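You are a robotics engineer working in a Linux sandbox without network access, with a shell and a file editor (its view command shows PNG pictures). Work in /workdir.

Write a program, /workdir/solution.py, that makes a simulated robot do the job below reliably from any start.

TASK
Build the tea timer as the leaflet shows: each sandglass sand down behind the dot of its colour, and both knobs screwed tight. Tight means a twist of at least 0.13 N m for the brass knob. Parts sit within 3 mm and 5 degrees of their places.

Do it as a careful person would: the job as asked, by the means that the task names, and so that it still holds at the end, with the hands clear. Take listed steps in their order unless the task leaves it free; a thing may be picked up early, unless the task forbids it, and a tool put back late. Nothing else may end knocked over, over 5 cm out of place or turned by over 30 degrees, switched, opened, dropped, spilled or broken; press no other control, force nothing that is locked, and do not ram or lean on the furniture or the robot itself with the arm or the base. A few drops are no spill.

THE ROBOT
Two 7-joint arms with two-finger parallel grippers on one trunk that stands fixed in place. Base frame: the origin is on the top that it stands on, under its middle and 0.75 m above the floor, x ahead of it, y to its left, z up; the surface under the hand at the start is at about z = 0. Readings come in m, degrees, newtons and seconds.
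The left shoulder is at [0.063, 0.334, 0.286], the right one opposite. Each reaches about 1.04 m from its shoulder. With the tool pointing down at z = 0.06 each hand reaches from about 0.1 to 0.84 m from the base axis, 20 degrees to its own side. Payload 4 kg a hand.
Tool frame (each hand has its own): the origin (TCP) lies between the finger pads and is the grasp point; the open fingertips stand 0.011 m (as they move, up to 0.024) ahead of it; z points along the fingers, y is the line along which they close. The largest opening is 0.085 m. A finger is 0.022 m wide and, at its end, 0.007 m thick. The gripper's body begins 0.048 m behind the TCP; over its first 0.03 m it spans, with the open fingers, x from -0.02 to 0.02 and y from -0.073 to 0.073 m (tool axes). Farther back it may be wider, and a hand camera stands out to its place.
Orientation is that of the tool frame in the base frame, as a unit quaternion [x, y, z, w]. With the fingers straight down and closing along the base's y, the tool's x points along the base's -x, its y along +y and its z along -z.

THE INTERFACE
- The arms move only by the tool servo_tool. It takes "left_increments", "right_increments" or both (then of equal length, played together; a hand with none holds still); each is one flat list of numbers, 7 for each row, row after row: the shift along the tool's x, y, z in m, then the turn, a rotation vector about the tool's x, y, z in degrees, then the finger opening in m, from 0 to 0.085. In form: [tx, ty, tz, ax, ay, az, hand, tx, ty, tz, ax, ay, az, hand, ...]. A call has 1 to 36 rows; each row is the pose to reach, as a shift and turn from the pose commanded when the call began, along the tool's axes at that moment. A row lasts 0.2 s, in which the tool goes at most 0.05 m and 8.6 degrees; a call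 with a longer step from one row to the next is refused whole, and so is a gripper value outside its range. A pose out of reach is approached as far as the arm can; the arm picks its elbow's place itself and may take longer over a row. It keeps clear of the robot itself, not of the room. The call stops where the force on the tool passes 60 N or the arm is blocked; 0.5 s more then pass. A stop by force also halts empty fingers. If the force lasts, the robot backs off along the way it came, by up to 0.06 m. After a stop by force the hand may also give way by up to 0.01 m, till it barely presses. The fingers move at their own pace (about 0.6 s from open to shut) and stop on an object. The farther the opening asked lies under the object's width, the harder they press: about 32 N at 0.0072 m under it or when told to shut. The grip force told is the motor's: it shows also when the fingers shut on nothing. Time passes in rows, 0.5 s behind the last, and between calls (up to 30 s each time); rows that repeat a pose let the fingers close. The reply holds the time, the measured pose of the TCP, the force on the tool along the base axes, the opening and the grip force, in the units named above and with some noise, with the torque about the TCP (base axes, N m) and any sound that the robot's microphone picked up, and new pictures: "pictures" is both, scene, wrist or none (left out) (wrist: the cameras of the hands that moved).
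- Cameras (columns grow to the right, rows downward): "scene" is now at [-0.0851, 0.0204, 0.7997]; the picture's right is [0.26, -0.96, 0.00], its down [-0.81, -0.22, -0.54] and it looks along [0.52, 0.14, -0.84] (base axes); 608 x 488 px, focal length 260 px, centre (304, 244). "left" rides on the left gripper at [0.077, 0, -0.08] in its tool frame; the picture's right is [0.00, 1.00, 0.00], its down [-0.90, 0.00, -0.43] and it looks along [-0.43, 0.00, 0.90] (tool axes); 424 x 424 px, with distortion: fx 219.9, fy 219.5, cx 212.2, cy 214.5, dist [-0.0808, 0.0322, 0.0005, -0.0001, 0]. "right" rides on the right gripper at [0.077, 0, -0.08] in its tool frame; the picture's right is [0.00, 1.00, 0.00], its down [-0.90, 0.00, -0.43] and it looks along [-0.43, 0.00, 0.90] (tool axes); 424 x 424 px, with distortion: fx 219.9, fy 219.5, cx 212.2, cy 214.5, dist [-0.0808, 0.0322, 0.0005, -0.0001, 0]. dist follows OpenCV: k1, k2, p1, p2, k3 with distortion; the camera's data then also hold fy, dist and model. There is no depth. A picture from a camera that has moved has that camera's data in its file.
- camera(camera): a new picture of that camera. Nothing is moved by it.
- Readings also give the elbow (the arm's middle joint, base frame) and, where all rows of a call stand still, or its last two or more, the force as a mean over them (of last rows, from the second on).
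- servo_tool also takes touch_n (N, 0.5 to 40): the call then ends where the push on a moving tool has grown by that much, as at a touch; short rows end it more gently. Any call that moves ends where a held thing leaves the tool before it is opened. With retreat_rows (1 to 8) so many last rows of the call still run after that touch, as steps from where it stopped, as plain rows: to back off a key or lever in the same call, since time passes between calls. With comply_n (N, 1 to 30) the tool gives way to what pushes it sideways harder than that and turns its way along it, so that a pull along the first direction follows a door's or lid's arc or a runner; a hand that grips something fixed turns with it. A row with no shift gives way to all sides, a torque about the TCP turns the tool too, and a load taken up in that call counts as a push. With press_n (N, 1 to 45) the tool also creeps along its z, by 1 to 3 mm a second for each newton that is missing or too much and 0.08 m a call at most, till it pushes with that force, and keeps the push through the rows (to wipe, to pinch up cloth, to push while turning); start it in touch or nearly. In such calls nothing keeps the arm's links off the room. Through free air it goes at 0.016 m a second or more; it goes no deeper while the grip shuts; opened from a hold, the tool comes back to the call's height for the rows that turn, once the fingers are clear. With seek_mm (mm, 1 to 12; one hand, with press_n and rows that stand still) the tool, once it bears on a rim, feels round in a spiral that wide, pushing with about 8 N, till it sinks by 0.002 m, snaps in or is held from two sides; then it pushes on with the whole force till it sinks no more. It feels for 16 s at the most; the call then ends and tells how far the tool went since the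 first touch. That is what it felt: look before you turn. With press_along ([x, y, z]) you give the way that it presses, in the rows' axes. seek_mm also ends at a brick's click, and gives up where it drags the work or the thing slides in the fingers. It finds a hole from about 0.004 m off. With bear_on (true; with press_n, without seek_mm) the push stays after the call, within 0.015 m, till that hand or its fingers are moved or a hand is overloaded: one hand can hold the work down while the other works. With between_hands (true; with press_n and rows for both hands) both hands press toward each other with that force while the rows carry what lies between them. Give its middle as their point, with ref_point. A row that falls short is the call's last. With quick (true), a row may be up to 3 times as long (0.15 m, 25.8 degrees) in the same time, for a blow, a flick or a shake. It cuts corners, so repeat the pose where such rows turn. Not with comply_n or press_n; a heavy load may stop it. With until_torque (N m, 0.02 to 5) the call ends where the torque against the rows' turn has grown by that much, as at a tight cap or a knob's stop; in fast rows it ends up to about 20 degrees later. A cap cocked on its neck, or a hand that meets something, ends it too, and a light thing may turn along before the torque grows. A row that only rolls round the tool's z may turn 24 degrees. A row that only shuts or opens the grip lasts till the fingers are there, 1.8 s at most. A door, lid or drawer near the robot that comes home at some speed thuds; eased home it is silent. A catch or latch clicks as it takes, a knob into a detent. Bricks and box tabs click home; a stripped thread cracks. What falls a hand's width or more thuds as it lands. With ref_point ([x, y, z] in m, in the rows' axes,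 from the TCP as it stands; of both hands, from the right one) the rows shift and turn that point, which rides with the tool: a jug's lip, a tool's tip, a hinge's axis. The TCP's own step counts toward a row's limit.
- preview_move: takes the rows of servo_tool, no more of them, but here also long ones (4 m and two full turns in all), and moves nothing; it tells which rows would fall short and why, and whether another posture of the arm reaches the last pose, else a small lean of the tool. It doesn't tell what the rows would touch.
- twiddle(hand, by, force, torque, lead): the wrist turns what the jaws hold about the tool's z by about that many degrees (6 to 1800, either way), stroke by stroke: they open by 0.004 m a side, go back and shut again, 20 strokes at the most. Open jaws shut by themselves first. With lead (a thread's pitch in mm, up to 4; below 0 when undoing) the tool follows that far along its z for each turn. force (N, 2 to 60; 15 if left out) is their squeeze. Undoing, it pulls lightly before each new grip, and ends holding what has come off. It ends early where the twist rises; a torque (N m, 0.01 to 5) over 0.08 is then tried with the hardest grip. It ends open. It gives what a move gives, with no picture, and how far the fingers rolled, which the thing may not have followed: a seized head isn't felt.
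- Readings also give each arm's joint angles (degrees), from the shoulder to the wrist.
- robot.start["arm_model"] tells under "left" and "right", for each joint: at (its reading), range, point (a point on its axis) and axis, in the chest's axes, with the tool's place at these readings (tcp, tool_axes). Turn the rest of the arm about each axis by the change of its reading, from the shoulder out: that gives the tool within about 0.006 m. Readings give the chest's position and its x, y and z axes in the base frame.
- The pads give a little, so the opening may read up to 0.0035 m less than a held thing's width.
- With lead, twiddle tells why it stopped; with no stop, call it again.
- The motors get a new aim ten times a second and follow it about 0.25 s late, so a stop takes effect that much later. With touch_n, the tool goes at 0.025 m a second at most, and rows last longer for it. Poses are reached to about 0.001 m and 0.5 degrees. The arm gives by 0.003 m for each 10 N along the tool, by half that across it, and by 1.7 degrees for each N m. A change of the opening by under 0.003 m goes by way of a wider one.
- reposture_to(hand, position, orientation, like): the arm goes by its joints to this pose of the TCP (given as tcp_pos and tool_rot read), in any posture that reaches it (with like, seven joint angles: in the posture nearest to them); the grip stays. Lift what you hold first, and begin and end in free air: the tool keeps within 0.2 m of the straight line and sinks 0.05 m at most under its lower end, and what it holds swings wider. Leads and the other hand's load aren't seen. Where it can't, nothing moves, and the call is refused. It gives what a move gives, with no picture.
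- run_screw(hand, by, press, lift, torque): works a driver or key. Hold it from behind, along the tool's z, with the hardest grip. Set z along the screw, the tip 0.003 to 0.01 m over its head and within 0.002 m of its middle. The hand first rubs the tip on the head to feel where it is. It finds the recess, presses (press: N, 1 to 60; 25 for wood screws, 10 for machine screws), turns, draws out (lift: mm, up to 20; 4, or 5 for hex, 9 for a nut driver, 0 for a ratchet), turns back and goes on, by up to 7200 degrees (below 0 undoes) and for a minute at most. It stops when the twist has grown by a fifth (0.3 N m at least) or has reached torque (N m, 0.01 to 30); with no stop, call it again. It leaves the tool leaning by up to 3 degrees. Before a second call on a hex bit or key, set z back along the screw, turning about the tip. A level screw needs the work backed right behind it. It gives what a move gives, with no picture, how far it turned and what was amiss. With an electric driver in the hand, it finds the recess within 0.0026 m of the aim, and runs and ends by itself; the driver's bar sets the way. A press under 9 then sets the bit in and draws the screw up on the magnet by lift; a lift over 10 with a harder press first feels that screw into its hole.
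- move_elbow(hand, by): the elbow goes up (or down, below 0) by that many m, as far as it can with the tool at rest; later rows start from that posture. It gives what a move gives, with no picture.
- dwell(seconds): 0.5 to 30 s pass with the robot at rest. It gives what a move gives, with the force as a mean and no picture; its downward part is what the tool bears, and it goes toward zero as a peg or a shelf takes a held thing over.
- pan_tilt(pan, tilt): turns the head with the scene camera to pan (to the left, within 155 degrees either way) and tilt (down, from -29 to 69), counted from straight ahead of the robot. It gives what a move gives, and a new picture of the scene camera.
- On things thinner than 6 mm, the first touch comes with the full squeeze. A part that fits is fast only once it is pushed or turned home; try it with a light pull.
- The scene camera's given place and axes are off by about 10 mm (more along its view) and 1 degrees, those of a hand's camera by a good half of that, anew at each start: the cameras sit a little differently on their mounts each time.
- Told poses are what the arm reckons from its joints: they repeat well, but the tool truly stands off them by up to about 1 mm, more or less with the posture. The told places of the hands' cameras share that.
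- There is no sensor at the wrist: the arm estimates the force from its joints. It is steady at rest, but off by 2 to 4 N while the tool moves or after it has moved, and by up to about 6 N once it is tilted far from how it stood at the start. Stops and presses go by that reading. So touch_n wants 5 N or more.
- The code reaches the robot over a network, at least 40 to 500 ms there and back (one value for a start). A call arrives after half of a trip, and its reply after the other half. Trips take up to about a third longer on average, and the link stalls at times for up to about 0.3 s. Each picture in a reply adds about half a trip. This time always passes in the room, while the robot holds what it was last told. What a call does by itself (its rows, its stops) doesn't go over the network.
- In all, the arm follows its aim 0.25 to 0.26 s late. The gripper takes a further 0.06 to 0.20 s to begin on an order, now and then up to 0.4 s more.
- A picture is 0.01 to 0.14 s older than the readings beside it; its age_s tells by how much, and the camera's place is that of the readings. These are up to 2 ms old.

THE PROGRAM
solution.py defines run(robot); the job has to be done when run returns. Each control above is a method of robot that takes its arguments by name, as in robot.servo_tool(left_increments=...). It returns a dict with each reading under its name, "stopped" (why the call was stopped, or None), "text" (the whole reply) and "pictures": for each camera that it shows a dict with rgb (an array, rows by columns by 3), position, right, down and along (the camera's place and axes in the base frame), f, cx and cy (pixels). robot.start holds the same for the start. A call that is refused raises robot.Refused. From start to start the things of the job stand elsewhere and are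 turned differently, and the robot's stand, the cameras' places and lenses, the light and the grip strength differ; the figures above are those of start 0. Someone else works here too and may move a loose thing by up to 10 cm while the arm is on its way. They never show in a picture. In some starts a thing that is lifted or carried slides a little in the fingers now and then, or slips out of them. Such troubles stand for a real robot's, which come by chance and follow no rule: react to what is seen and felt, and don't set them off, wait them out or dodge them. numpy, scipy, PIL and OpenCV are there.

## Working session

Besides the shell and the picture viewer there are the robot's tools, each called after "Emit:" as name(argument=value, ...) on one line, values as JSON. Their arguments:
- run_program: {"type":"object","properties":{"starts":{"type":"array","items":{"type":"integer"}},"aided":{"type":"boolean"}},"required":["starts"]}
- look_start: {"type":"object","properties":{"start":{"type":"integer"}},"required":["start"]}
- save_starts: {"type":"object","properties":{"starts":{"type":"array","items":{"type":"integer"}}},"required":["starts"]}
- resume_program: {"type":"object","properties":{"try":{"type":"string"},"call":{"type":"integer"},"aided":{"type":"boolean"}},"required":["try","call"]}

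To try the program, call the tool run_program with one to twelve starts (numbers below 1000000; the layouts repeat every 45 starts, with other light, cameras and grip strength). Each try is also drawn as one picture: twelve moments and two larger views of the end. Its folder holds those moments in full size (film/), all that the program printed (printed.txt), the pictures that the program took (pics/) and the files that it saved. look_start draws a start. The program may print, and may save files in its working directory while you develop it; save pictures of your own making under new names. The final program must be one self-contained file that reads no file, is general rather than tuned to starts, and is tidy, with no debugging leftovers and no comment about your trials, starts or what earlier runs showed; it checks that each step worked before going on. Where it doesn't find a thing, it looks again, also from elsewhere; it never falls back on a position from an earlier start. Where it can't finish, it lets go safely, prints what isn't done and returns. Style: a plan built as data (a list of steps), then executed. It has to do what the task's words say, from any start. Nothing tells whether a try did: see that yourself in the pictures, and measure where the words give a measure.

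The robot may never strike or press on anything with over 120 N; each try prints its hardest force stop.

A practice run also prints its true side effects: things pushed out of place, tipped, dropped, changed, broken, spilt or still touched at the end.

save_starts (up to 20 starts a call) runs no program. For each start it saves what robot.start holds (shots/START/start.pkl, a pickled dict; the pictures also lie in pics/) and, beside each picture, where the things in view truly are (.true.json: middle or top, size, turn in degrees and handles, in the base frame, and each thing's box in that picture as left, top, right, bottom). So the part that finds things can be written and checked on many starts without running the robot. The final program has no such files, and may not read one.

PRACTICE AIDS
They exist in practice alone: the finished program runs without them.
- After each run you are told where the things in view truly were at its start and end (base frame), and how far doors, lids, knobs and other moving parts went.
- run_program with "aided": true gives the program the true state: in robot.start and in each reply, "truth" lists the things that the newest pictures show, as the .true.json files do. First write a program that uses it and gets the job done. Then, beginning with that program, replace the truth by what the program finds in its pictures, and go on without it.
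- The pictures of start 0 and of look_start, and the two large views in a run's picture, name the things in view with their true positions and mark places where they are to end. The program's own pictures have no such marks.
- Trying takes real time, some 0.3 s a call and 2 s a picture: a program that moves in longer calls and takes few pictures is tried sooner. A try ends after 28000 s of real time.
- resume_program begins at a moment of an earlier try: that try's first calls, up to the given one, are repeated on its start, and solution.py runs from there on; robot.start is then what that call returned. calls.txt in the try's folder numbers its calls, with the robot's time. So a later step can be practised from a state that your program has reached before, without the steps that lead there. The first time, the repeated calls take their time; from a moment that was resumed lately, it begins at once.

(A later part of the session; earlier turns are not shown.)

Emit:
run_program(starts=[2012,2013,2014,2015,2016,2017,2018,2019,2020,2021,2022,2023])

```text
start 2012: the program ran to its end; ended at 1294 s after 461 calls; force stops 0; side effects: none; picture: runs/029_start2012/film.png
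truly, at the start (base frame, m): red sandglass middle [0.208, 0.326, 0.057], turned -88.0 degrees; green sandglass middle [0.327, 0.172, 0.048], turned -22.0 degrees; yellow sandglass middle [0.313, 0.324, 0.057], turned -88.0 degrees; turned pillar middle [0.333, -0.13, 0.05], turned -103.0 degrees; turned pillar middle [0.313, -0.213, 0.05], turned -103.0 degrees; walnut top plate middle [0.208, -0.147, 0.022], turned -103.0 degrees; brass knob middle [0.282, -0.118, 0.018], turned 167.0 degrees; brass knob middle [0.279, -0.168, 0.018], turned -89.0 degrees; kettle lid middle [0.456, -0.122, 0.207], turned to 80.0 degrees (shut 0.0, open 80.0); kettle lid button middle [0.452, -0.145, 0.148], slid to -0.0 (shut 0.0, open 0.003); bottle cap middle [0.65, 0.523, 0.174], turned -52.0 degrees; tea timer leaflet middle [0.632, 0.205, 0.147], turned -90.0 degrees; electric kettle middle [0.461, -0.09, 0.074], turned -99.0 degrees; stoneware cup middle [0.419, 0.037, 0.035], turned 111.0 degrees; water bottle middle [0.65, 0.523, 0.089], turned -52.0 degrees; kettle switch middle [0.451, -0.151, 0.016], turned to 0.0 degrees (shut 0.0, open 14.0)
truly, at the end (base frame, m): red sandglass middle [0.245, 0.01, 0.066], turned -58.0 degrees; green sandglass middle [0.245, 0.09, 0.066], turned -6.0 degrees; yellow sandglass middle [0.245, 0.051, 0.066], turned -148.0 degrees; turned pillar middle [0.244, 0.123, 0.066], turned -67.0 degrees; turned pillar middle [0.247, -0.022, 0.066], turned -14.0 degrees; walnut top plate middle [0.246, 0.05, 0.114], turned -89.0 degrees; brass knob middle [0.245, 0.122, 0.129], turned -171.0 degrees; brass knob middle [0.246, -0.022, 0.129], turned -143.0 degrees
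truly, parts that move: kettle lid turns from 0 (shut) to 80 (open) degrees: 80 at the start, 80 to 80 on the way, 80 at the end; kettle lid button slides from 0 (shut) to 3 (open) mm: -0 at the start, -0 to -0 on the way, -0 at the end; kettle switch turns from 0 (shut) to 14 (open) degrees: 0 at the start, 0 to 0 on the way, 0 at the end; earbud case lid turns from 0 (shut) to 100 (open) degrees: -0 at the start, -0 to -0 on the way, -0 at the end
The tea timer is built.

start 2013: the program ran to its end; ended at 1323 s after 512 calls; force stops 0; side effects: none; picture: runs/029_start2013/film.png
truly, at the start (base frame, m): red sandglass middle [0.198, 0.251, 0.056], turned 41.0 degrees; green sandglass middle [0.246, 0.126, 0.028], turned 133.0 degrees; yellow sandglass middle [0.315, 0.261, 0.057], turned -96.0 degrees; turned pillar middle [0.338, -0.155, 0.05], turned -91.0 degrees; turned pillar middle [0.336, -0.24, 0.05], turned -91.0 degrees; walnut top plate middle [0.219, -0.198, 0.022], turned -91.0 degrees; brass knob middle [0.285, -0.154, 0.018], turned 179.0 degrees; brass knob middle [0.287, -0.275, 0.018], turned 96.0 degrees; kettle lid middle [0.456, -0.172, 0.207], turned to 80.0 degrees (shut 0.0, open 80.0); kettle lid button middle [0.452, -0.195, 0.148], slid to -0.0 (shut 0.0, open 0.003); tea timer leaflet middle [0.635, 0.155, 0.147], turned -90.0 degrees; electric kettle middle [0.461, -0.14, 0.074], turned -99.0 degrees; bottle cap middle [0.65, 0.473, 0.174], turned -52.0 degrees; stoneware cup middle [0.527, 0.079, 0.035], turned -90.0 degrees; stoneware cup middle [0.419, 0.075, 0.035], turned 44.0 degrees; stoneware cup middle [0.419, -0.013, 0.035], turned 111.0 degrees
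truly, at the end (base frame, m): red sandglass middle [0.245, -0.04, 0.066], turned 71.0 degrees; green sandglass middle [0.246, 0.041, 0.066], turned -92.0 degrees; yellow sandglass middle [0.246, 0.001, 0.066], turned -170.0 degrees; turned pillar middle [0.245, 0.072, 0.066], turned -45.0 degrees; turned pillar middle [0.246, -0.072, 0.066], turned -66.0 degrees; walnut top plate middle [0.246, 0.0, 0.114], turned -90.0 degrees; brass knob middle [0.245, 0.072, 0.129], turned 100.0 degrees; brass knob middle [0.246, -0.072, 0.129], turned 101.0 degrees
truly, parts that move: kettle lid turns from 0 (shut) to 80 (open) degrees: 80 at the start, 80 to 80 on the way, 80 at the end; kettle lid button slides from 0 (shut) to 3 (open) mm: -0 at the start, -0 to -0 on the way, -0 at the end; kettle switch turns from 0 (shut) to 14 (open) degrees: 0 at the start, 0 to 0 on the way, 0 at the end; earbud case lid turns from 0 (shut) to 100 (open) degrees: -0 at the start, -0 to -0 on the way, -0 at the end
The tea timer is built.

start 2014: the program ran to its end; ended at 1302 s after 439 calls; force stops 0; side effects: none; picture: runs/029_start2014/film.png
truly, at the start (base frame, m): red sandglass middle [0.251, 0.319, 0.057], turned -91.0 degrees; green sandglass middle [0.375, 0.126, 0.048], turned -62.0 degrees; yellow sandglass middle [0.362, 0.341, 0.056], turned -20.0 degrees; turned pillar middle [0.338, -0.167, 0.05], turned -91.0 degrees; turned pillar middle [0.337, -0.252, 0.05], turned -91.0 degrees; walnut top plate middle [0.219, -0.21, 0.022], turned -91.0 degrees; brass knob middle [0.39, -0.061, 0.01], turned -32.0 degrees; brass knob middle [0.284, -0.251, 0.018], turned 179.0 degrees; kettle lid middle [0.506, -0.122, 0.207], turned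 to 80.0 degrees (shut 0.0, open 80.0); kettle lid button middle [0.502, -0.145, 0.148], slid to -0.0 (shut 0.0, open 0.003); bottle cap middle [0.7, 0.523, 0.174], turned -52.0 degrees; electric kettle middle [0.511, -0.09, 0.074], turned -99.0 degrees; tea timer leaflet middle [0.682, 0.205, 0.147], turned -90.0 degrees; kettle switch middle [0.501, -0.151, 0.016], turned to 0.0 degrees (shut 0.0, open 14.0); earbud case lid middle [0.432, 0.496, 0.02], turned to -0.0 degrees (shut 0.0, open 100.0); stoneware cup middle [0.469, 0.037, 0.035], turned 111.0 degrees
truly, at the end (base frame, m): red sandglass middle [0.293, 0.009, 0.066], turned -137.0 degrees; green sandglass middle [0.294, 0.09, 0.066], turned -122.0 degrees; yellow sandglass middle [0.293, 0.05, 0.066], turned 40.0 degrees; turned pillar middle [0.295, 0.121, 0.066], turned -46.0 degrees; turned pillar middle [0.294, -0.022, 0.066], turned -24.0 degrees; walnut top plate middle [0.294, 0.049, 0.114], turned -90.0 degrees; brass knob middle [0.295, 0.122, 0.129], turned 22.0 degrees; brass knob middle [0.293, -0.022, 0.129], turned 82.0 degrees
truly, parts that move: kettle lid turns from 0 (shut) to 80 (open) degrees: 80 at the start, 80 to 80 on the way, 80 at the end; kettle lid button slides from 0 (shut) to 3 (open) mm: -0 at the start, -0 to -0 on the way, -0 at the end; kettle switch turns from 0 (shut) to 14 (open) degrees: 0 at the start, 0 to 0 on the way, 0 at the end; earbud case lid turns from 0 (shut) to 100 (open) degrees: -0 at the start, -0 to -0 on the way, -0 at the end; top desk drawer slides from 0 (shut) to 360 (open) mm: 0 at the start, 0 to 0 on the way, 0 at the end
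The tea timer is built.

start 2015: the program ran to its end; ended at 1333 s after 486 calls; force stops 0; side effects: none; picture: runs/029_start2015/film.png
truly, at the start (base frame, m): red sandglass middle [0.256, 0.32, 0.056], turned -125.0 degrees; green sandglass middle [0.276, 0.237, 0.057], turned -92.0 degrees; yellow sandglass middle [0.339, 0.305, 0.057], turned -92.0 degrees; turned pillar middle [0.377, -0.158, 0.05], turned -100.0 degrees; turned pillar middle [0.361, -0.241, 0.05], turned -100.0 degrees; walnut top plate middle [0.252, -0.181, 0.022], turned -100.0 degrees; brass knob middle [0.322, -0.118, 0.018], turned 156.0 degrees; brass knob middle [0.309, -0.232, 0.018], turned 170.0 degrees; kettle lid middle [0.506, -0.122, 0.207], turned to 80.0 degrees (shut 0.0, open 80.0); kettle lid button middle [0.502, -0.145, 0.148], slid to -0.0 (shut 0.0, open 0.003); electric kettle middle [0.511, -0.09, 0.074], turned -99.0 degrees; kettle switch middle [0.501, -0.151, 0.016], turned to 0.0 degrees (shut 0.0, open 14.0); stoneware cup middle [0.469, 0.037, 0.035], turned 111.0 degrees; pillar board middle [0.305, -0.19, 0.012], turned -100.0 degrees; stoneware cup middle [0.568, 0.037, 0.035], turned -23.0 degrees; tea timer leaflet middle [0.684, 0.206, 0.147], turned -90.0 degrees
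truly, at the end (base frame, m): red sandglass middle [0.295, 0.011, 0.066], turned 145.0 degrees; green sandglass middle [0.294, 0.09, 0.066], turned -47.0 degrees; yellow sandglass middle [0.295, 0.051, 0.066], turned -17.0 degrees; turned pillar middle [0.295, 0.122, 0.066], turned -158.0 degrees; turned pillar middle [0.296, -0.021, 0.066], turned -143.0 degrees; walnut top plate middle [0.295, 0.05, 0.114], turned -89.0 degrees; brass knob middle [0.295, 0.123, 0.129], turned 177.0 degrees; brass knob middle [0.296, -0.021, 0.129], turned -141.0 degrees
truly, parts that move: kettle lid turns from 0 (shut) to 80 (open) degrees: 80 at the start, 80 to 80 on the way, 80 at the end; kettle lid button slides from 0 (shut) to 3 (open) mm: -0 at the start, -0 to -0 on the way, -0 at the end; kettle switch turns from 0 (shut) to 14 (open) degrees: 0 at the start, 0 to 0 on the way, 0 at the end; top desk drawer slides from 0 (shut) to 360 (open) mm: 0 at the start, 0 to 0 on the way, 0 at the end; earbud case lid turns from 0 (shut) to 100 (open) degrees: -0 at the start, -0 to -0 on the way, -0 at the end
Try 1 to set a knob on the right rod: the brass knob is no longer where it was seen.
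Try 2 to set a knob on the right rod: the fingers did not get round the brass knob.
The tea timer is built.

start 2016: the program ran to its end; ended at 1301 s after 467 calls; force stops 0; side effects: none; picture: runs/029_start2016/film.png
truly, at the start (base frame, m): red sandglass middle [0.255, 0.265, 0.057], turned -90.0 degrees; green sandglass middle [0.224, 0.137, 0.048], turned -180.0 degrees; yellow sandglass middle [0.36, 0.26, 0.057], turned -90.0 degrees; turned pillar middle [0.389, -0.208, 0.05], turned -92.0 degrees; turned pillar middle [0.386, -0.293, 0.05], turned -92.0 degrees; walnut top plate middle [0.269, -0.25, 0.022], turned -92.0 degrees; brass knob middle [0.378, -0.122, 0.01], turned 117.0 degrees; brass knob middle [0.333, -0.254, 0.018], turned 40.0 degrees; kettle lid middle [0.506, -0.172, 0.207], turned to 80.0 degrees (shut 0.0, open 80.0); kettle lid button middle [0.502, -0.195, 0.148], slid to -0.0 (shut 0.0, open 0.003); tea timer leaflet middle [0.682, 0.155, 0.147], turned -90.0 degrees; electric kettle middle [0.511, -0.14, 0.074], turned -99.0 degrees; stoneware cup middle [0.469, 0.075, 0.035], turned 44.0 degrees; stoneware cup middle [0.577, 0.079, 0.035], turned -90.0 degrees; kettle switch middle [0.501, -0.201, 0.016], turned to 0.0 degrees (shut 0.0, open 14.0); stoneware cup middle [0.468, -0.013, 0.035], turned 111.0 degrees
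truly, at the end (base frame, m): red sandglass middle [0.294, -0.039, 0.066], turned -120.0 degrees; green sandglass middle [0.294, 0.04, 0.066], turned 173.0 degrees; yellow sandglass middle [0.295, 0.001, 0.066], turned -87.0 degrees; turned pillar middle [0.294, 0.073, 0.066], turned -21.0 degrees; turned pillar middle [0.295, -0.071, 0.066], turned 29.0 degrees; walnut top plate middle [0.294, 0.0, 0.114], turned -90.0 degrees; brass knob middle [0.294, 0.072, 0.129], turned 86.0 degrees; brass knob middle [0.295, -0.072, 0.129], turned 141.0 degrees
truly, parts that move: kettle lid turns from 0 (shut) to 80 (open) degrees: 80 at the start, 80 to 80 on the way, 80 at the end; kettle lid button slides from 0 (shut) to 3 (open) mm: -0 at the start, -0 to -0 on the way, -0 at the end; kettle switch turns from 0 (shut) to 14 (open) degrees: 0 at the start, 0 to 0 on the way, 0 at the end; top desk drawer slides from 0 (shut) to 360 (open) mm: 0 at the start, 0 to 0 on the way, 0 at the end; earbud case lid turns from 0 (shut) to 100 (open) degrees: -0 at the start, -0 to -0 on the way, -0 at the end
The tea timer is built.

start 2017: the program ran to its end; ended at 1537 s after 553 calls; force stops 0; side effects: none; picture: runs/029_start2017/film.png
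truly, at the start (base frame, m): red sandglass middle [0.151, 0.161, 0.02], turned -31.0 degrees; green sandglass middle [0.227, 0.143, 0.057], turned -99.0 degrees; yellow sandglass middle [0.266, 0.136, 0.02], turned 152.0 degrees; turned pillar middle [0.296, -0.257, 0.05], turned -89.0 degrees; turned pillar middle [0.297, -0.342, 0.05], turned -89.0 degrees; walnut top plate middle [0.178, -0.304, 0.022], turned -89.0 degrees; brass knob middle [0.276, -0.179, 0.01], turned -80.0 degrees; brass knob middle [0.233, -0.305, 0.018], turned -73.0 degrees; kettle lid middle [0.456, -0.222, 0.207], turned to 80.0 degrees (shut 0.0, open 80.0); kettle lid button middle [0.452, -0.245, 0.148], slid to -0.0 (shut 0.0, open 0.003); tea timer leaflet middle [0.632, 0.105, 0.147], turned -90.0 degrees; stoneware cup middle [0.527, 0.029, 0.035], turned -90.0 degrees; stoneware cup middle [0.419, 0.025, 0.035], turned 44.0 degrees; stoneware cup middle [0.518, -0.063, 0.035], turned -23.0 degrees; electric kettle middle [0.461, -0.19, 0.074], turned -99.0 degrees; stoneware cup middle [0.418, -0.063, 0.035], turned 111.0 degrees
truly, at the end (base frame, m): red sandglass middle [0.244, -0.089, 0.066], turned -131.0 degrees; green sandglass middle [0.243, -0.009, 0.066], turned -159.0 degrees; yellow sandglass middle [0.244, -0.048, 0.066], turned 34.0 degrees; turned pillar middle [0.243, 0.023, 0.066], turned -84.0 degrees; turned pillar middle [0.244, -0.121, 0.066], turned 41.0 degrees; walnut top plate middle [0.243, -0.049, 0.114], turned 91.0 degrees; brass knob middle [0.243, 0.024, 0.129], turned -56.0 degrees; brass knob middle [0.244, -0.12, 0.129], turned -72.0 degrees
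truly, parts that move: kettle lid turns from 0 (shut) to 80 (open) degrees: 80 at the start, 80 to 80 on the way, 80 at the end; kettle lid button slides from 0 (shut) to 3 (open) mm: -0 at the start, -0 to -0 on the way, -0 at the end; kettle switch turns from 0 (shut) to 14 (open) degrees: 0 at the start, 0 to 0 on the way, 0 at the end; earbud case lid turns from 0 (shut) to 100 (open) degrees: -0 at the start, -0 to -0 on the way, -0 at the end
The tea timer is built.

start 2018: the program ran to its end; ended at 1369 s after 458 calls; force stops 0; side effects: none; picture: runs/029_start2018/film.png
truly, at the start (base frame, m): red sandglass middle [0.256, 0.175, 0.02], turned -151.0 degrees; green sandglass middle [0.297, 0.255, 0.02], turned -7.0 degrees; yellow sandglass middle [0.323, 0.266, 0.057], turned -73.0 degrees; turned pillar middle [0.345, -0.18, 0.05], turned -103.0 degrees; turned pillar middle [0.325, -0.263, 0.05], turned -103.0 degrees; walnut top plate middle [0.22, -0.197, 0.022], turned -103.0 degrees; brass knob middle [0.294, -0.168, 0.018], turned 167.0 degrees; brass knob middle [0.277, -0.289, 0.018], turned -76.0 degrees; kettle lid middle [0.506, -0.172, 0.207], turned to 80.0 degrees (shut 0.0, open 80.0); kettle lid button middle [0.502, -0.195, 0.148], slid to -0.0 (shut 0.0, open 0.003); electric kettle middle [0.511, -0.14, 0.074], turned -99.0 degrees; kettle switch middle [0.501, -0.201, 0.016], turned to 0.0 degrees (shut 0.0, open 14.0); stoneware cup middle [0.469, -0.013, 0.035], turned 111.0 degrees; stoneware cup middle [0.568, -0.013, 0.035], turned -23.0 degrees; stoneware cup middle [0.469, 0.075, 0.035], turned 44.0 degrees; pillar board middle [0.271, -0.209, 0.012], turned -103.0 degrees
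truly, at the end (base frame, m): red sandglass middle [0.295, -0.041, 0.066], turned 4.0 degrees; green sandglass middle [0.296, 0.039, 0.066], turned -56.0 degrees; yellow sandglass middle [0.295, 0.0, 0.066], turned -119.0 degrees; turned pillar middle [0.295, 0.071, 0.066], turned -134.0 degrees; turned pillar middle [0.294, -0.072, 0.066], turned -52.0 degrees; walnut top plate middle [0.296, -0.001, 0.114], turned -91.0 degrees; brass knob middle [0.296, 0.072, 0.129], turned 117.0 degrees; brass knob middle [0.295, -0.072, 0.129], turned 158.0 degrees
truly, parts that move: kettle lid turns from 0 (shut) to 80 (open) degrees: 80 at the start, 80 to 80 on the way, 80 at the end; kettle lid button slides from 0 (shut) to 3 (open) mm: -0 at the start, -0 to -0 on the way, -0 at the end; kettle switch turns from 0 (shut) to 14 (open) degrees: 0 at the start, 0 to 0 on the way, 0 at the end; top desk drawer slides from 0 (shut) to 360 (open) mm: 0 at the start, 0 to 0 on the way, 0 at the end; earbud case lid turns from 0 (shut) to 100 (open) degrees: -0 at the start, -0 to -0 on the way, -0 at the end
The tea timer is built.

start 2019: the program ran to its end; ended at 1320 s after 485 calls; force stops 0; side effects: none; picture: runs/029_start2019/film.png
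truly, at the start (base frame, m): red sandglass middle [0.211, 0.161, 0.056], turned -37.0 degrees; green sandglass middle [0.171, 0.045, 0.017], turned -28.0 degrees; yellow sandglass middle [0.305, 0.172, 0.057], turned -92.0 degrees; turned pillar middle [0.368, -0.308, 0.05], turned -107.0 degrees; turned pillar middle [0.344, -0.389, 0.05], turned -107.0 degrees; walnut top plate middle [0.242, -0.317, 0.022], turned -107.0 degrees; brass knob middle [0.307, -0.289, 0.018], turned 97.0 degrees; brass knob middle [0.31, -0.342, 0.018], turned -122.0 degrees; kettle lid middle [0.506, -0.272, 0.207], turned to 80.0 degrees (shut 0.0, open 80.0); kettle lid button middle [0.502, -0.295, 0.148], slid to -0.0 (shut 0.0, open 0.003); tea timer leaflet middle [0.682, 0.055, 0.147], turned -90.0 degrees; electric kettle middle [0.511, -0.24, 0.074], turned -99.0 degrees; kettle switch middle [0.501, -0.301, 0.016], turned to 0.0 degrees (shut 0.0, open 14.0); stoneware cup middle [0.577, -0.021, 0.035], turned -90.0 degrees; stoneware cup middle [0.469, -0.025, 0.035], turned 44.0 degrees; stoneware cup middle [0.568, -0.113, 0.035], turned -23.0 degrees
truly, at the end (base frame, m): red sandglass middle [0.294, -0.14, 0.066], turned 23.0 degrees; green sandglass middle [0.295, -0.061, 0.066], turned 2.0 degrees; yellow sandglass middle [0.296, -0.101, 0.066], turned -152.0 degrees; turned pillar middle [0.295, -0.028, 0.066], turned -21.0 degrees; turned pillar middle [0.295, -0.173, 0.066], turned -113.0 degrees; walnut top plate middle [0.295, -0.101, 0.114], turned -89.0 degrees; brass knob middle [0.295, -0.028, 0.129], turned 51.0 degrees; brass knob middle [0.295, -0.172, 0.129], turned -71.0 degrees
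truly, parts that move: kettle lid turns from 0 (shut) to 80 (open) degrees: 80 at the start, 80 to 80 on the way, 80 at the end; kettle lid button slides from 0 (shut) to 3 (open) mm: -0 at the start, -0 to -0 on the way, -0 at the end; kettle switch turns from 0 (shut) to 14 (open) degrees: 0 at the start, 0 to 0 on the way, 0 at the end; top desk drawer slides from 0 (shut) to 360 (open) mm: 0 at the start, 0 to 0 on the way, 0 at the end; earbud case lid turns from 0 (shut) to 100 (open) degrees: -0 at the start, -0 to -0 on the way, -0 at the end
The tea timer is built.

start 2020: the program ran to its end; ended at 1381 s after 518 calls; force stops 0; side effects: none; picture: runs/029_start2020/film.png
truly, at the start (base frame, m): red sandglass middle [0.243, 0.221, 0.057], turned -88.0 degrees; green sandglass middle [0.367, 0.062, 0.012], turned -169.0 degrees; yellow sandglass middle [0.342, 0.244, 0.056], turned 98.0 degrees; turned pillar middle [0.315, -0.256, 0.05], turned -94.0 degrees; turned pillar middle [0.309, -0.341, 0.05], turned -94.0 degrees; walnut top plate middle [0.194, -0.293, 0.022], turned -94.0 degrees; brass knob middle [0.277, -0.178, 0.01], turned -129.0 degrees; brass knob middle [0.257, -0.337, 0.018], turned 176.0 degrees; kettle lid middle [0.456, -0.222, 0.207], turned to 80.0 degrees (shut 0.0, open 80.0); kettle lid button middle [0.452, -0.245, 0.148], slid to -0.0 (shut 0.0, open 0.003); tea timer leaflet middle [0.632, 0.105, 0.147], turned -90.0 degrees; electric kettle middle [0.461, -0.19, 0.074], turned -99.0 degrees; stoneware cup middle [0.419, 0.025, 0.035], turned 44.0 degrees; stoneware cup middle [0.527, 0.029, 0.035], turned -90.0 degrees; kettle switch middle [0.451, -0.251, 0.016], turned to 0.0 degrees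 (shut 0.0, open 14.0); stoneware cup middle [0.418, -0.063, 0.035], turned 111.0 degrees
truly, at the end (base frame, m): red sandglass middle [0.244, -0.088, 0.066], turned 166.0 degrees; green sandglass middle [0.246, -0.009, 0.066], turned -33.0 degrees; yellow sandglass middle [0.245, -0.048, 0.066], turned 67.0 degrees; turned pillar middle [0.247, 0.024, 0.066], turned -80.0 degrees; turned pillar middle [0.244, -0.121, 0.066], turned 6.0 degrees; walnut top plate middle [0.245, -0.048, 0.114], turned 89.0 degrees; brass knob middle [0.246, 0.023, 0.129], turned -99.0 degrees; brass knob middle [0.244, -0.121, 0.129], turned 143.0 degrees
truly, parts that move: kettle lid turns from 0 (shut) to 80 (open) degrees: 80 at the start, 80 to 80 on the way, 80 at the end; kettle lid button slides from 0 (shut) to 3 (open) mm: -0 at the start, -0 to -0 on the way, -0 at the end; kettle switch turns from 0 (shut) to 14 (open) degrees: 0 at the start, 0 to 0 on the way, 0 at the end; earbud case lid turns from 0 (shut) to 100 (open) degrees: -0 at the start, -0 to -0 on the way, -0 at the end
Try 1 to set a knob on the right rod: the brass knob is no longer where it was seen.
The tea timer is built.

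start 2021: the program ran to its end; ended at 1294 s after 463 calls; force stops 0; side effects: none; picture: runs/029_start2021/film.png
truly, at the start (base frame, m): red sandglass middle [0.263, 0.265, 0.057], turned -86.0 degrees; green sandglass middle [0.295, 0.216, 0.056], turned -19.0 degrees; yellow sandglass middle [0.368, 0.268, 0.057], turned -86.0 degrees; turned pillar middle [0.377, -0.207, 0.05], turned -100.0 degrees; turned pillar middle [0.362, -0.29, 0.05], turned -100.0 degrees; walnut top plate middle [0.253, -0.229, 0.022], turned -100.0 degrees; brass knob middle [0.327, -0.143, 0.013], turned 163.0 degrees; brass knob middle [0.32, -0.205, 0.018], turned 48.0 degrees; kettle lid middle [0.506, -0.172, 0.207], turned to 80.0 degrees (shut 0.0, open 80.0); kettle lid button middle [0.502, -0.195, 0.148], slid to -0.0 (shut 0.0, open 0.003); tea timer leaflet middle [0.682, 0.155, 0.147], turned -90.0 degrees; stoneware cup middle [0.469, 0.075, 0.035], turned 44.0 degrees; stoneware cup middle [0.577, 0.079, 0.035], turned -90.0 degrees; sandglass board middle [0.316, 0.229, 0.008], turned -86.0 degrees; electric kettle middle [0.511, -0.14, 0.074], turned -99.0 degrees; earbud case lid middle [0.432, 0.446, 0.02], turned to -0.0 degrees (shut 0.0, open 100.0)
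truly, at the end (base frame, m): red sandglass middle [0.294, -0.039, 0.066], turned -161.0 degrees; green sandglass middle [0.295, 0.042, 0.066], turned -95.0 degrees; yellow sandglass middle [0.296, 0.002, 0.066], turned -60.0 degrees; turned pillar middle [0.295, 0.074, 0.066], turned -84.0 degrees; turned pillar middle [0.295, -0.07, 0.066], turned -25.0 degrees; walnut top plate middle [0.295, 0.001, 0.114], turned -90.0 degrees; brass knob middle [0.296, 0.074, 0.129], turned -120.0 degrees; brass knob middle [0.295, -0.07, 0.129], turned 105.0 degrees
truly, parts that move: kettle lid turns from 0 (shut) to 80 (open) degrees: 80 at the start, 80 to 80 on the way, 80 at the end; kettle lid button slides from 0 (shut) to 3 (open) mm: -0 at the start, -0 to -0 on the way, -0 at the end; earbud case lid turns from 0 (shut) to 100 (open) degrees: -0 at the start, -0 to -0 on the way, -0 at the end; kettle switch turns from 0 (shut) to 14 (open) degrees: 0 at the start, 0 to 0 on the way, 0 at the end; top desk drawer slides from 0 (shut) to 360 (open) mm: 0 at the start, 0 to 0 on the way, 0 at the end
The tea timer is built.

start 2022: the program ran to its end; ended at 1370 s after 474 calls; force stops 0; side effects: none; picture: runs/029_start2022/film.png
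truly, at the start (base frame, m): red sandglass middle [0.218, 0.196, 0.057], turned -84.0 degrees; green sandglass middle [0.28, 0.099, 0.056], turned -136.0 degrees; yellow sandglass middle [0.29, 0.228, 0.056], turned 31.0 degrees; turned pillar middle [0.37, -0.255, 0.05], turned -94.0 degrees; turned pillar middle [0.365, -0.339, 0.05], turned -94.0 degrees; walnut top plate middle [0.249, -0.292, 0.022], turned -94.0 degrees; brass knob middle [0.317, -0.251, 0.018], turned 176.0 degrees; brass knob middle [0.312, -0.336, 0.018], turned 176.0 degrees; kettle lid middle [0.506, -0.222, 0.207], turned to 80.0 degrees (shut 0.0, open 80.0); kettle lid button middle [0.502, -0.245, 0.148], slid to -0.0 (shut 0.0, open 0.003); stoneware cup middle [0.469, 0.025, 0.035], turned 44.0 degrees; electric kettle middle [0.511, -0.19, 0.074], turned -99.0 degrees; tea timer leaflet middle [0.682, 0.105, 0.147], turned -90.0 degrees; kettle switch middle [0.501, -0.251, 0.016], turned to 0.0 degrees (shut 0.0, open 14.0); stoneware cup middle [0.577, 0.029, 0.035], turned -90.0 degrees; sandglass board middle [0.271, 0.162, 0.008], turned -84.0 degrees
truly, at the end (base frame, m): red sandglass middle [0.294, -0.09, 0.066], turned -130.0 degrees; green sandglass middle [0.293, -0.009, 0.066], turned -180.0 degrees; yellow sandglass middle [0.294, -0.05, 0.066], turned 1.0 degrees; turned pillar middle [0.293, 0.022, 0.066], turned -81.0 degrees; turned pillar middle [0.294, -0.122, 0.066], turned -120.0 degrees; walnut top plate middle [0.294, -0.05, 0.114], turned -89.0 degrees; brass knob middle [0.294, 0.022, 0.129], turned 77.0 degrees; brass knob middle [0.294, -0.122, 0.129], turned -167.0 degrees
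truly, parts that move: kettle lid turns from 0 (shut) to 80 (open) degrees: 80 at the start, 80 to 80 on the way, 80 at the end; kettle lid button slides from 0 (shut) to 3 (open) mm: -0 at the start, -0 to -0 on the way, -0 at the end; kettle switch turns from 0 (shut) to 14 (open) degrees: 0 at the start, 0 to 0 on the way, 0 at the end; top desk drawer slides from 0 (shut) to 360 (open) mm: 0 at the start, 0 to 0 on the way, 0 at the end; earbud case lid turns from 0 (shut) to 100 (open) degrees: -0 at the start, -0 to -0 on the way, -0 at the end
The tea timer is built.

start 2023: the program ran to its end; ended at 1267 s after 474 calls; force stops 0; side effects: none; picture: runs/029_start2023/film.png
truly, at the start (base frame, m): red sandglass middle [0.233, 0.22, 0.057], turned -85.0 degrees; green sandglass middle [0.289, 0.188, 0.056], turned -19.0 degrees; yellow sandglass middle [0.338, 0.224, 0.057], turned -85.0 degrees; turned pillar middle [0.367, -0.257, 0.05], turned -88.0 degrees; turned pillar middle [0.369, -0.342, 0.05], turned -88.0 degrees; walnut top plate middle [0.25, -0.305, 0.022], turned -88.0 degrees; brass knob middle [0.314, -0.258, 0.018], turned -178.0 degrees; brass knob middle [0.323, -0.326, 0.018], turned 132.0 degrees; kettle lid middle [0.506, -0.222, 0.207], turned to 80.0 degrees (shut 0.0, open 80.0); kettle lid button middle [0.502, -0.245, 0.148], slid to -0.0 (shut 0.0, open 0.003); stoneware cup middle [0.469, 0.025, 0.035], turned 44.0 degrees; tea timer leaflet middle [0.682, 0.105, 0.147], turned -90.0 degrees; stoneware cup middle [0.577, 0.029, 0.035], turned -90.0 degrees; electric kettle middle [0.511, -0.19, 0.074], turned -99.0 degrees; stoneware cup middle [0.468, -0.063, 0.035], turned 111.0 degrees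; sandglass board middle [0.286, 0.184, 0.008], turned -85.0 degrees
truly, at the end (base frame, m): red sandglass middle [0.294, -0.09, 0.066], turned -117.0 degrees; green sandglass middle [0.296, -0.009, 0.066], turned -65.0 degrees; yellow sandglass middle [0.295, -0.049, 0.066], turned -70.0 degrees; turned pillar middle [0.296, 0.023, 0.066], turned -84.0 degrees; turned pillar middle [0.294, -0.121, 0.066], turned 66.0 degrees; walnut top plate middle [0.295, -0.05, 0.114], turned -91.0 degrees; brass knob middle [0.294, -0.122, 0.129], turned -3.0 degrees; brass knob middle [0.295, 0.022, 0.129], turned 69.0 degrees
truly, parts that move: kettle lid turns from 0 (shut) to 80 (open) degrees: 80 at the start, 80 to 80 on the way, 80 at the end; kettle lid button slides from 0 (shut) to 3 (open) mm: -0 at the start, -0 to -0 on the way, -0 at the end; kettle switch turns from 0 (shut) to 14 (open) degrees: 0 at the start, 0 to 0 on the way, 0 at the end; top desk drawer slides from 0 (shut) to 360 (open) mm: 0 at the start, 0 to 0 on the way, 0 at the end; earbud case lid turns from 0 (shut) to 100 (open) degrees: -0 at the start, -0 to -0 on the way, -0 at the end
Try 1 to set a knob on the left rod: the left arm was stopped: stopped (left hand): the held thing left the tool; the commanded pose is now the measured one.
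The tea timer is built.
```

```bash
cd /workdir/dev; python t47.py ../runs/029_start20*
```

```text
(no output)
```

View /workdir/v/a.png

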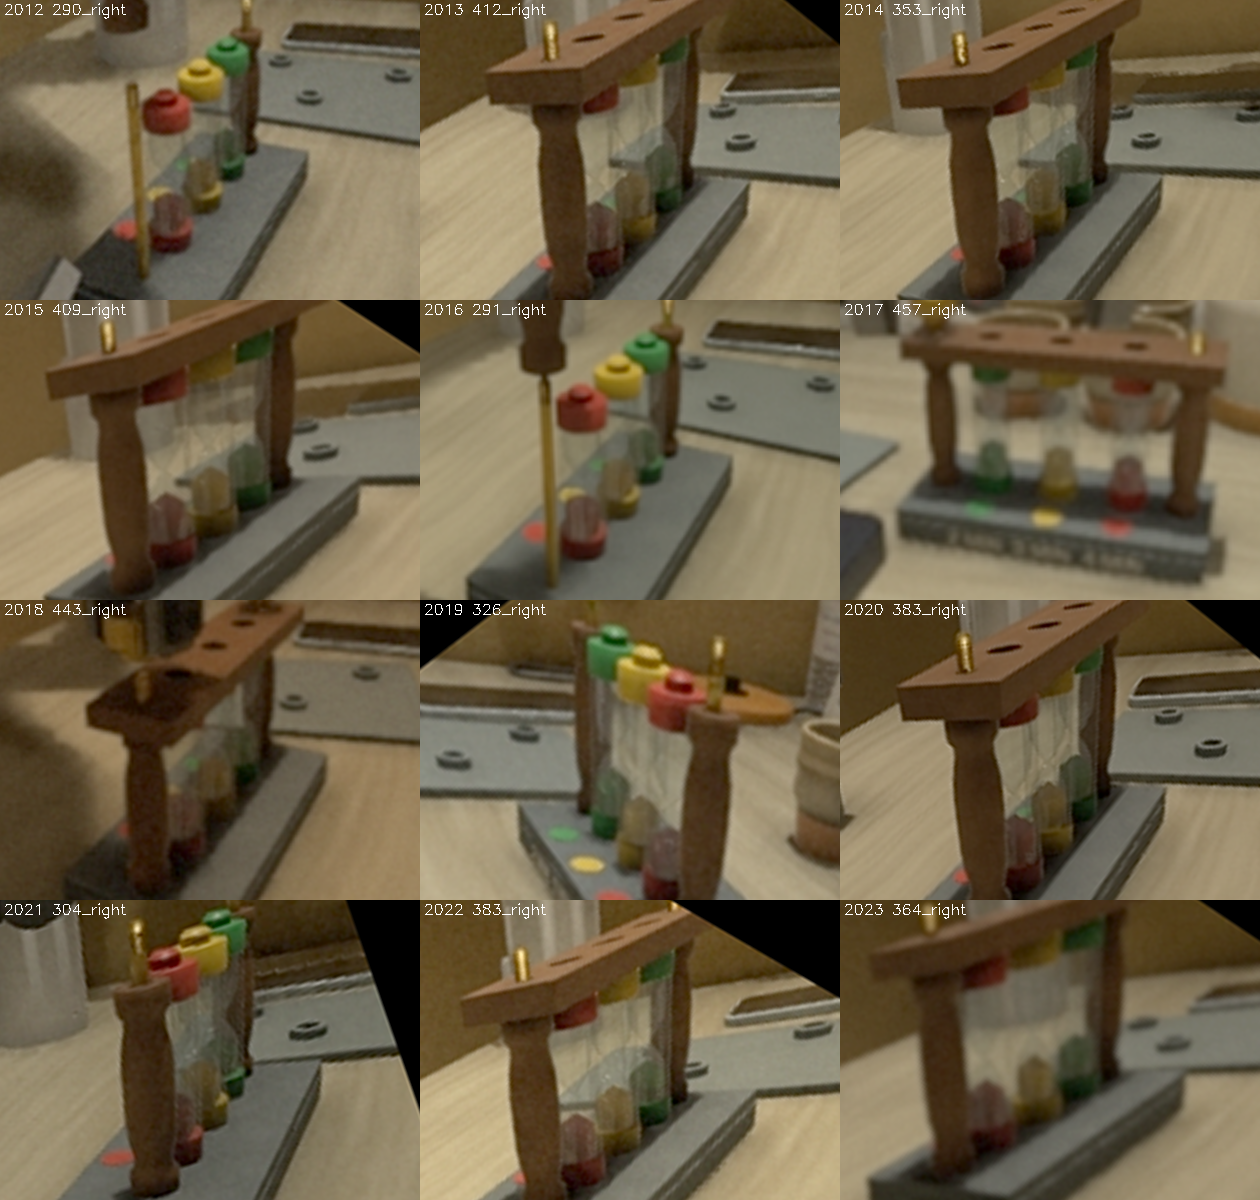

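```bash
cd /workdir && cmp solution.py runs/029_start2023/solution.py && echo identical && python -m py_compile solution.py && grep -ciE "truth|pickle|open\(|debug|trial|start [0-9]" solution.py; grep -h Try runs/029_*/printed.txt
```

```text
identical
2
Try 1 to set a knob on the right rod: the brass knob is no longer where it was seen.
Try 2 to set a knob on the right rod: the fingers did not get round the brass knob.
Try 1 to set a knob on the right rod: the brass knob is no longer where it was seen.
Try 1 to set a knob on the left rod: the left arm was stopped: stopped (left hand): the held thing left the tool; the commanded pose is now the measured one.
```

```bash
cd /workdir && grep -niE "truth|pickle|open\(|debug|trial|start [0-9]" solution.py
```

```text
449:    trials = np.vstack([np.zeros(16), np.eye(16) * 1e-3])
455:            values = (state[used] + trials) * np.r_[scale, np.full(3, view.sway), view.fringe]
```

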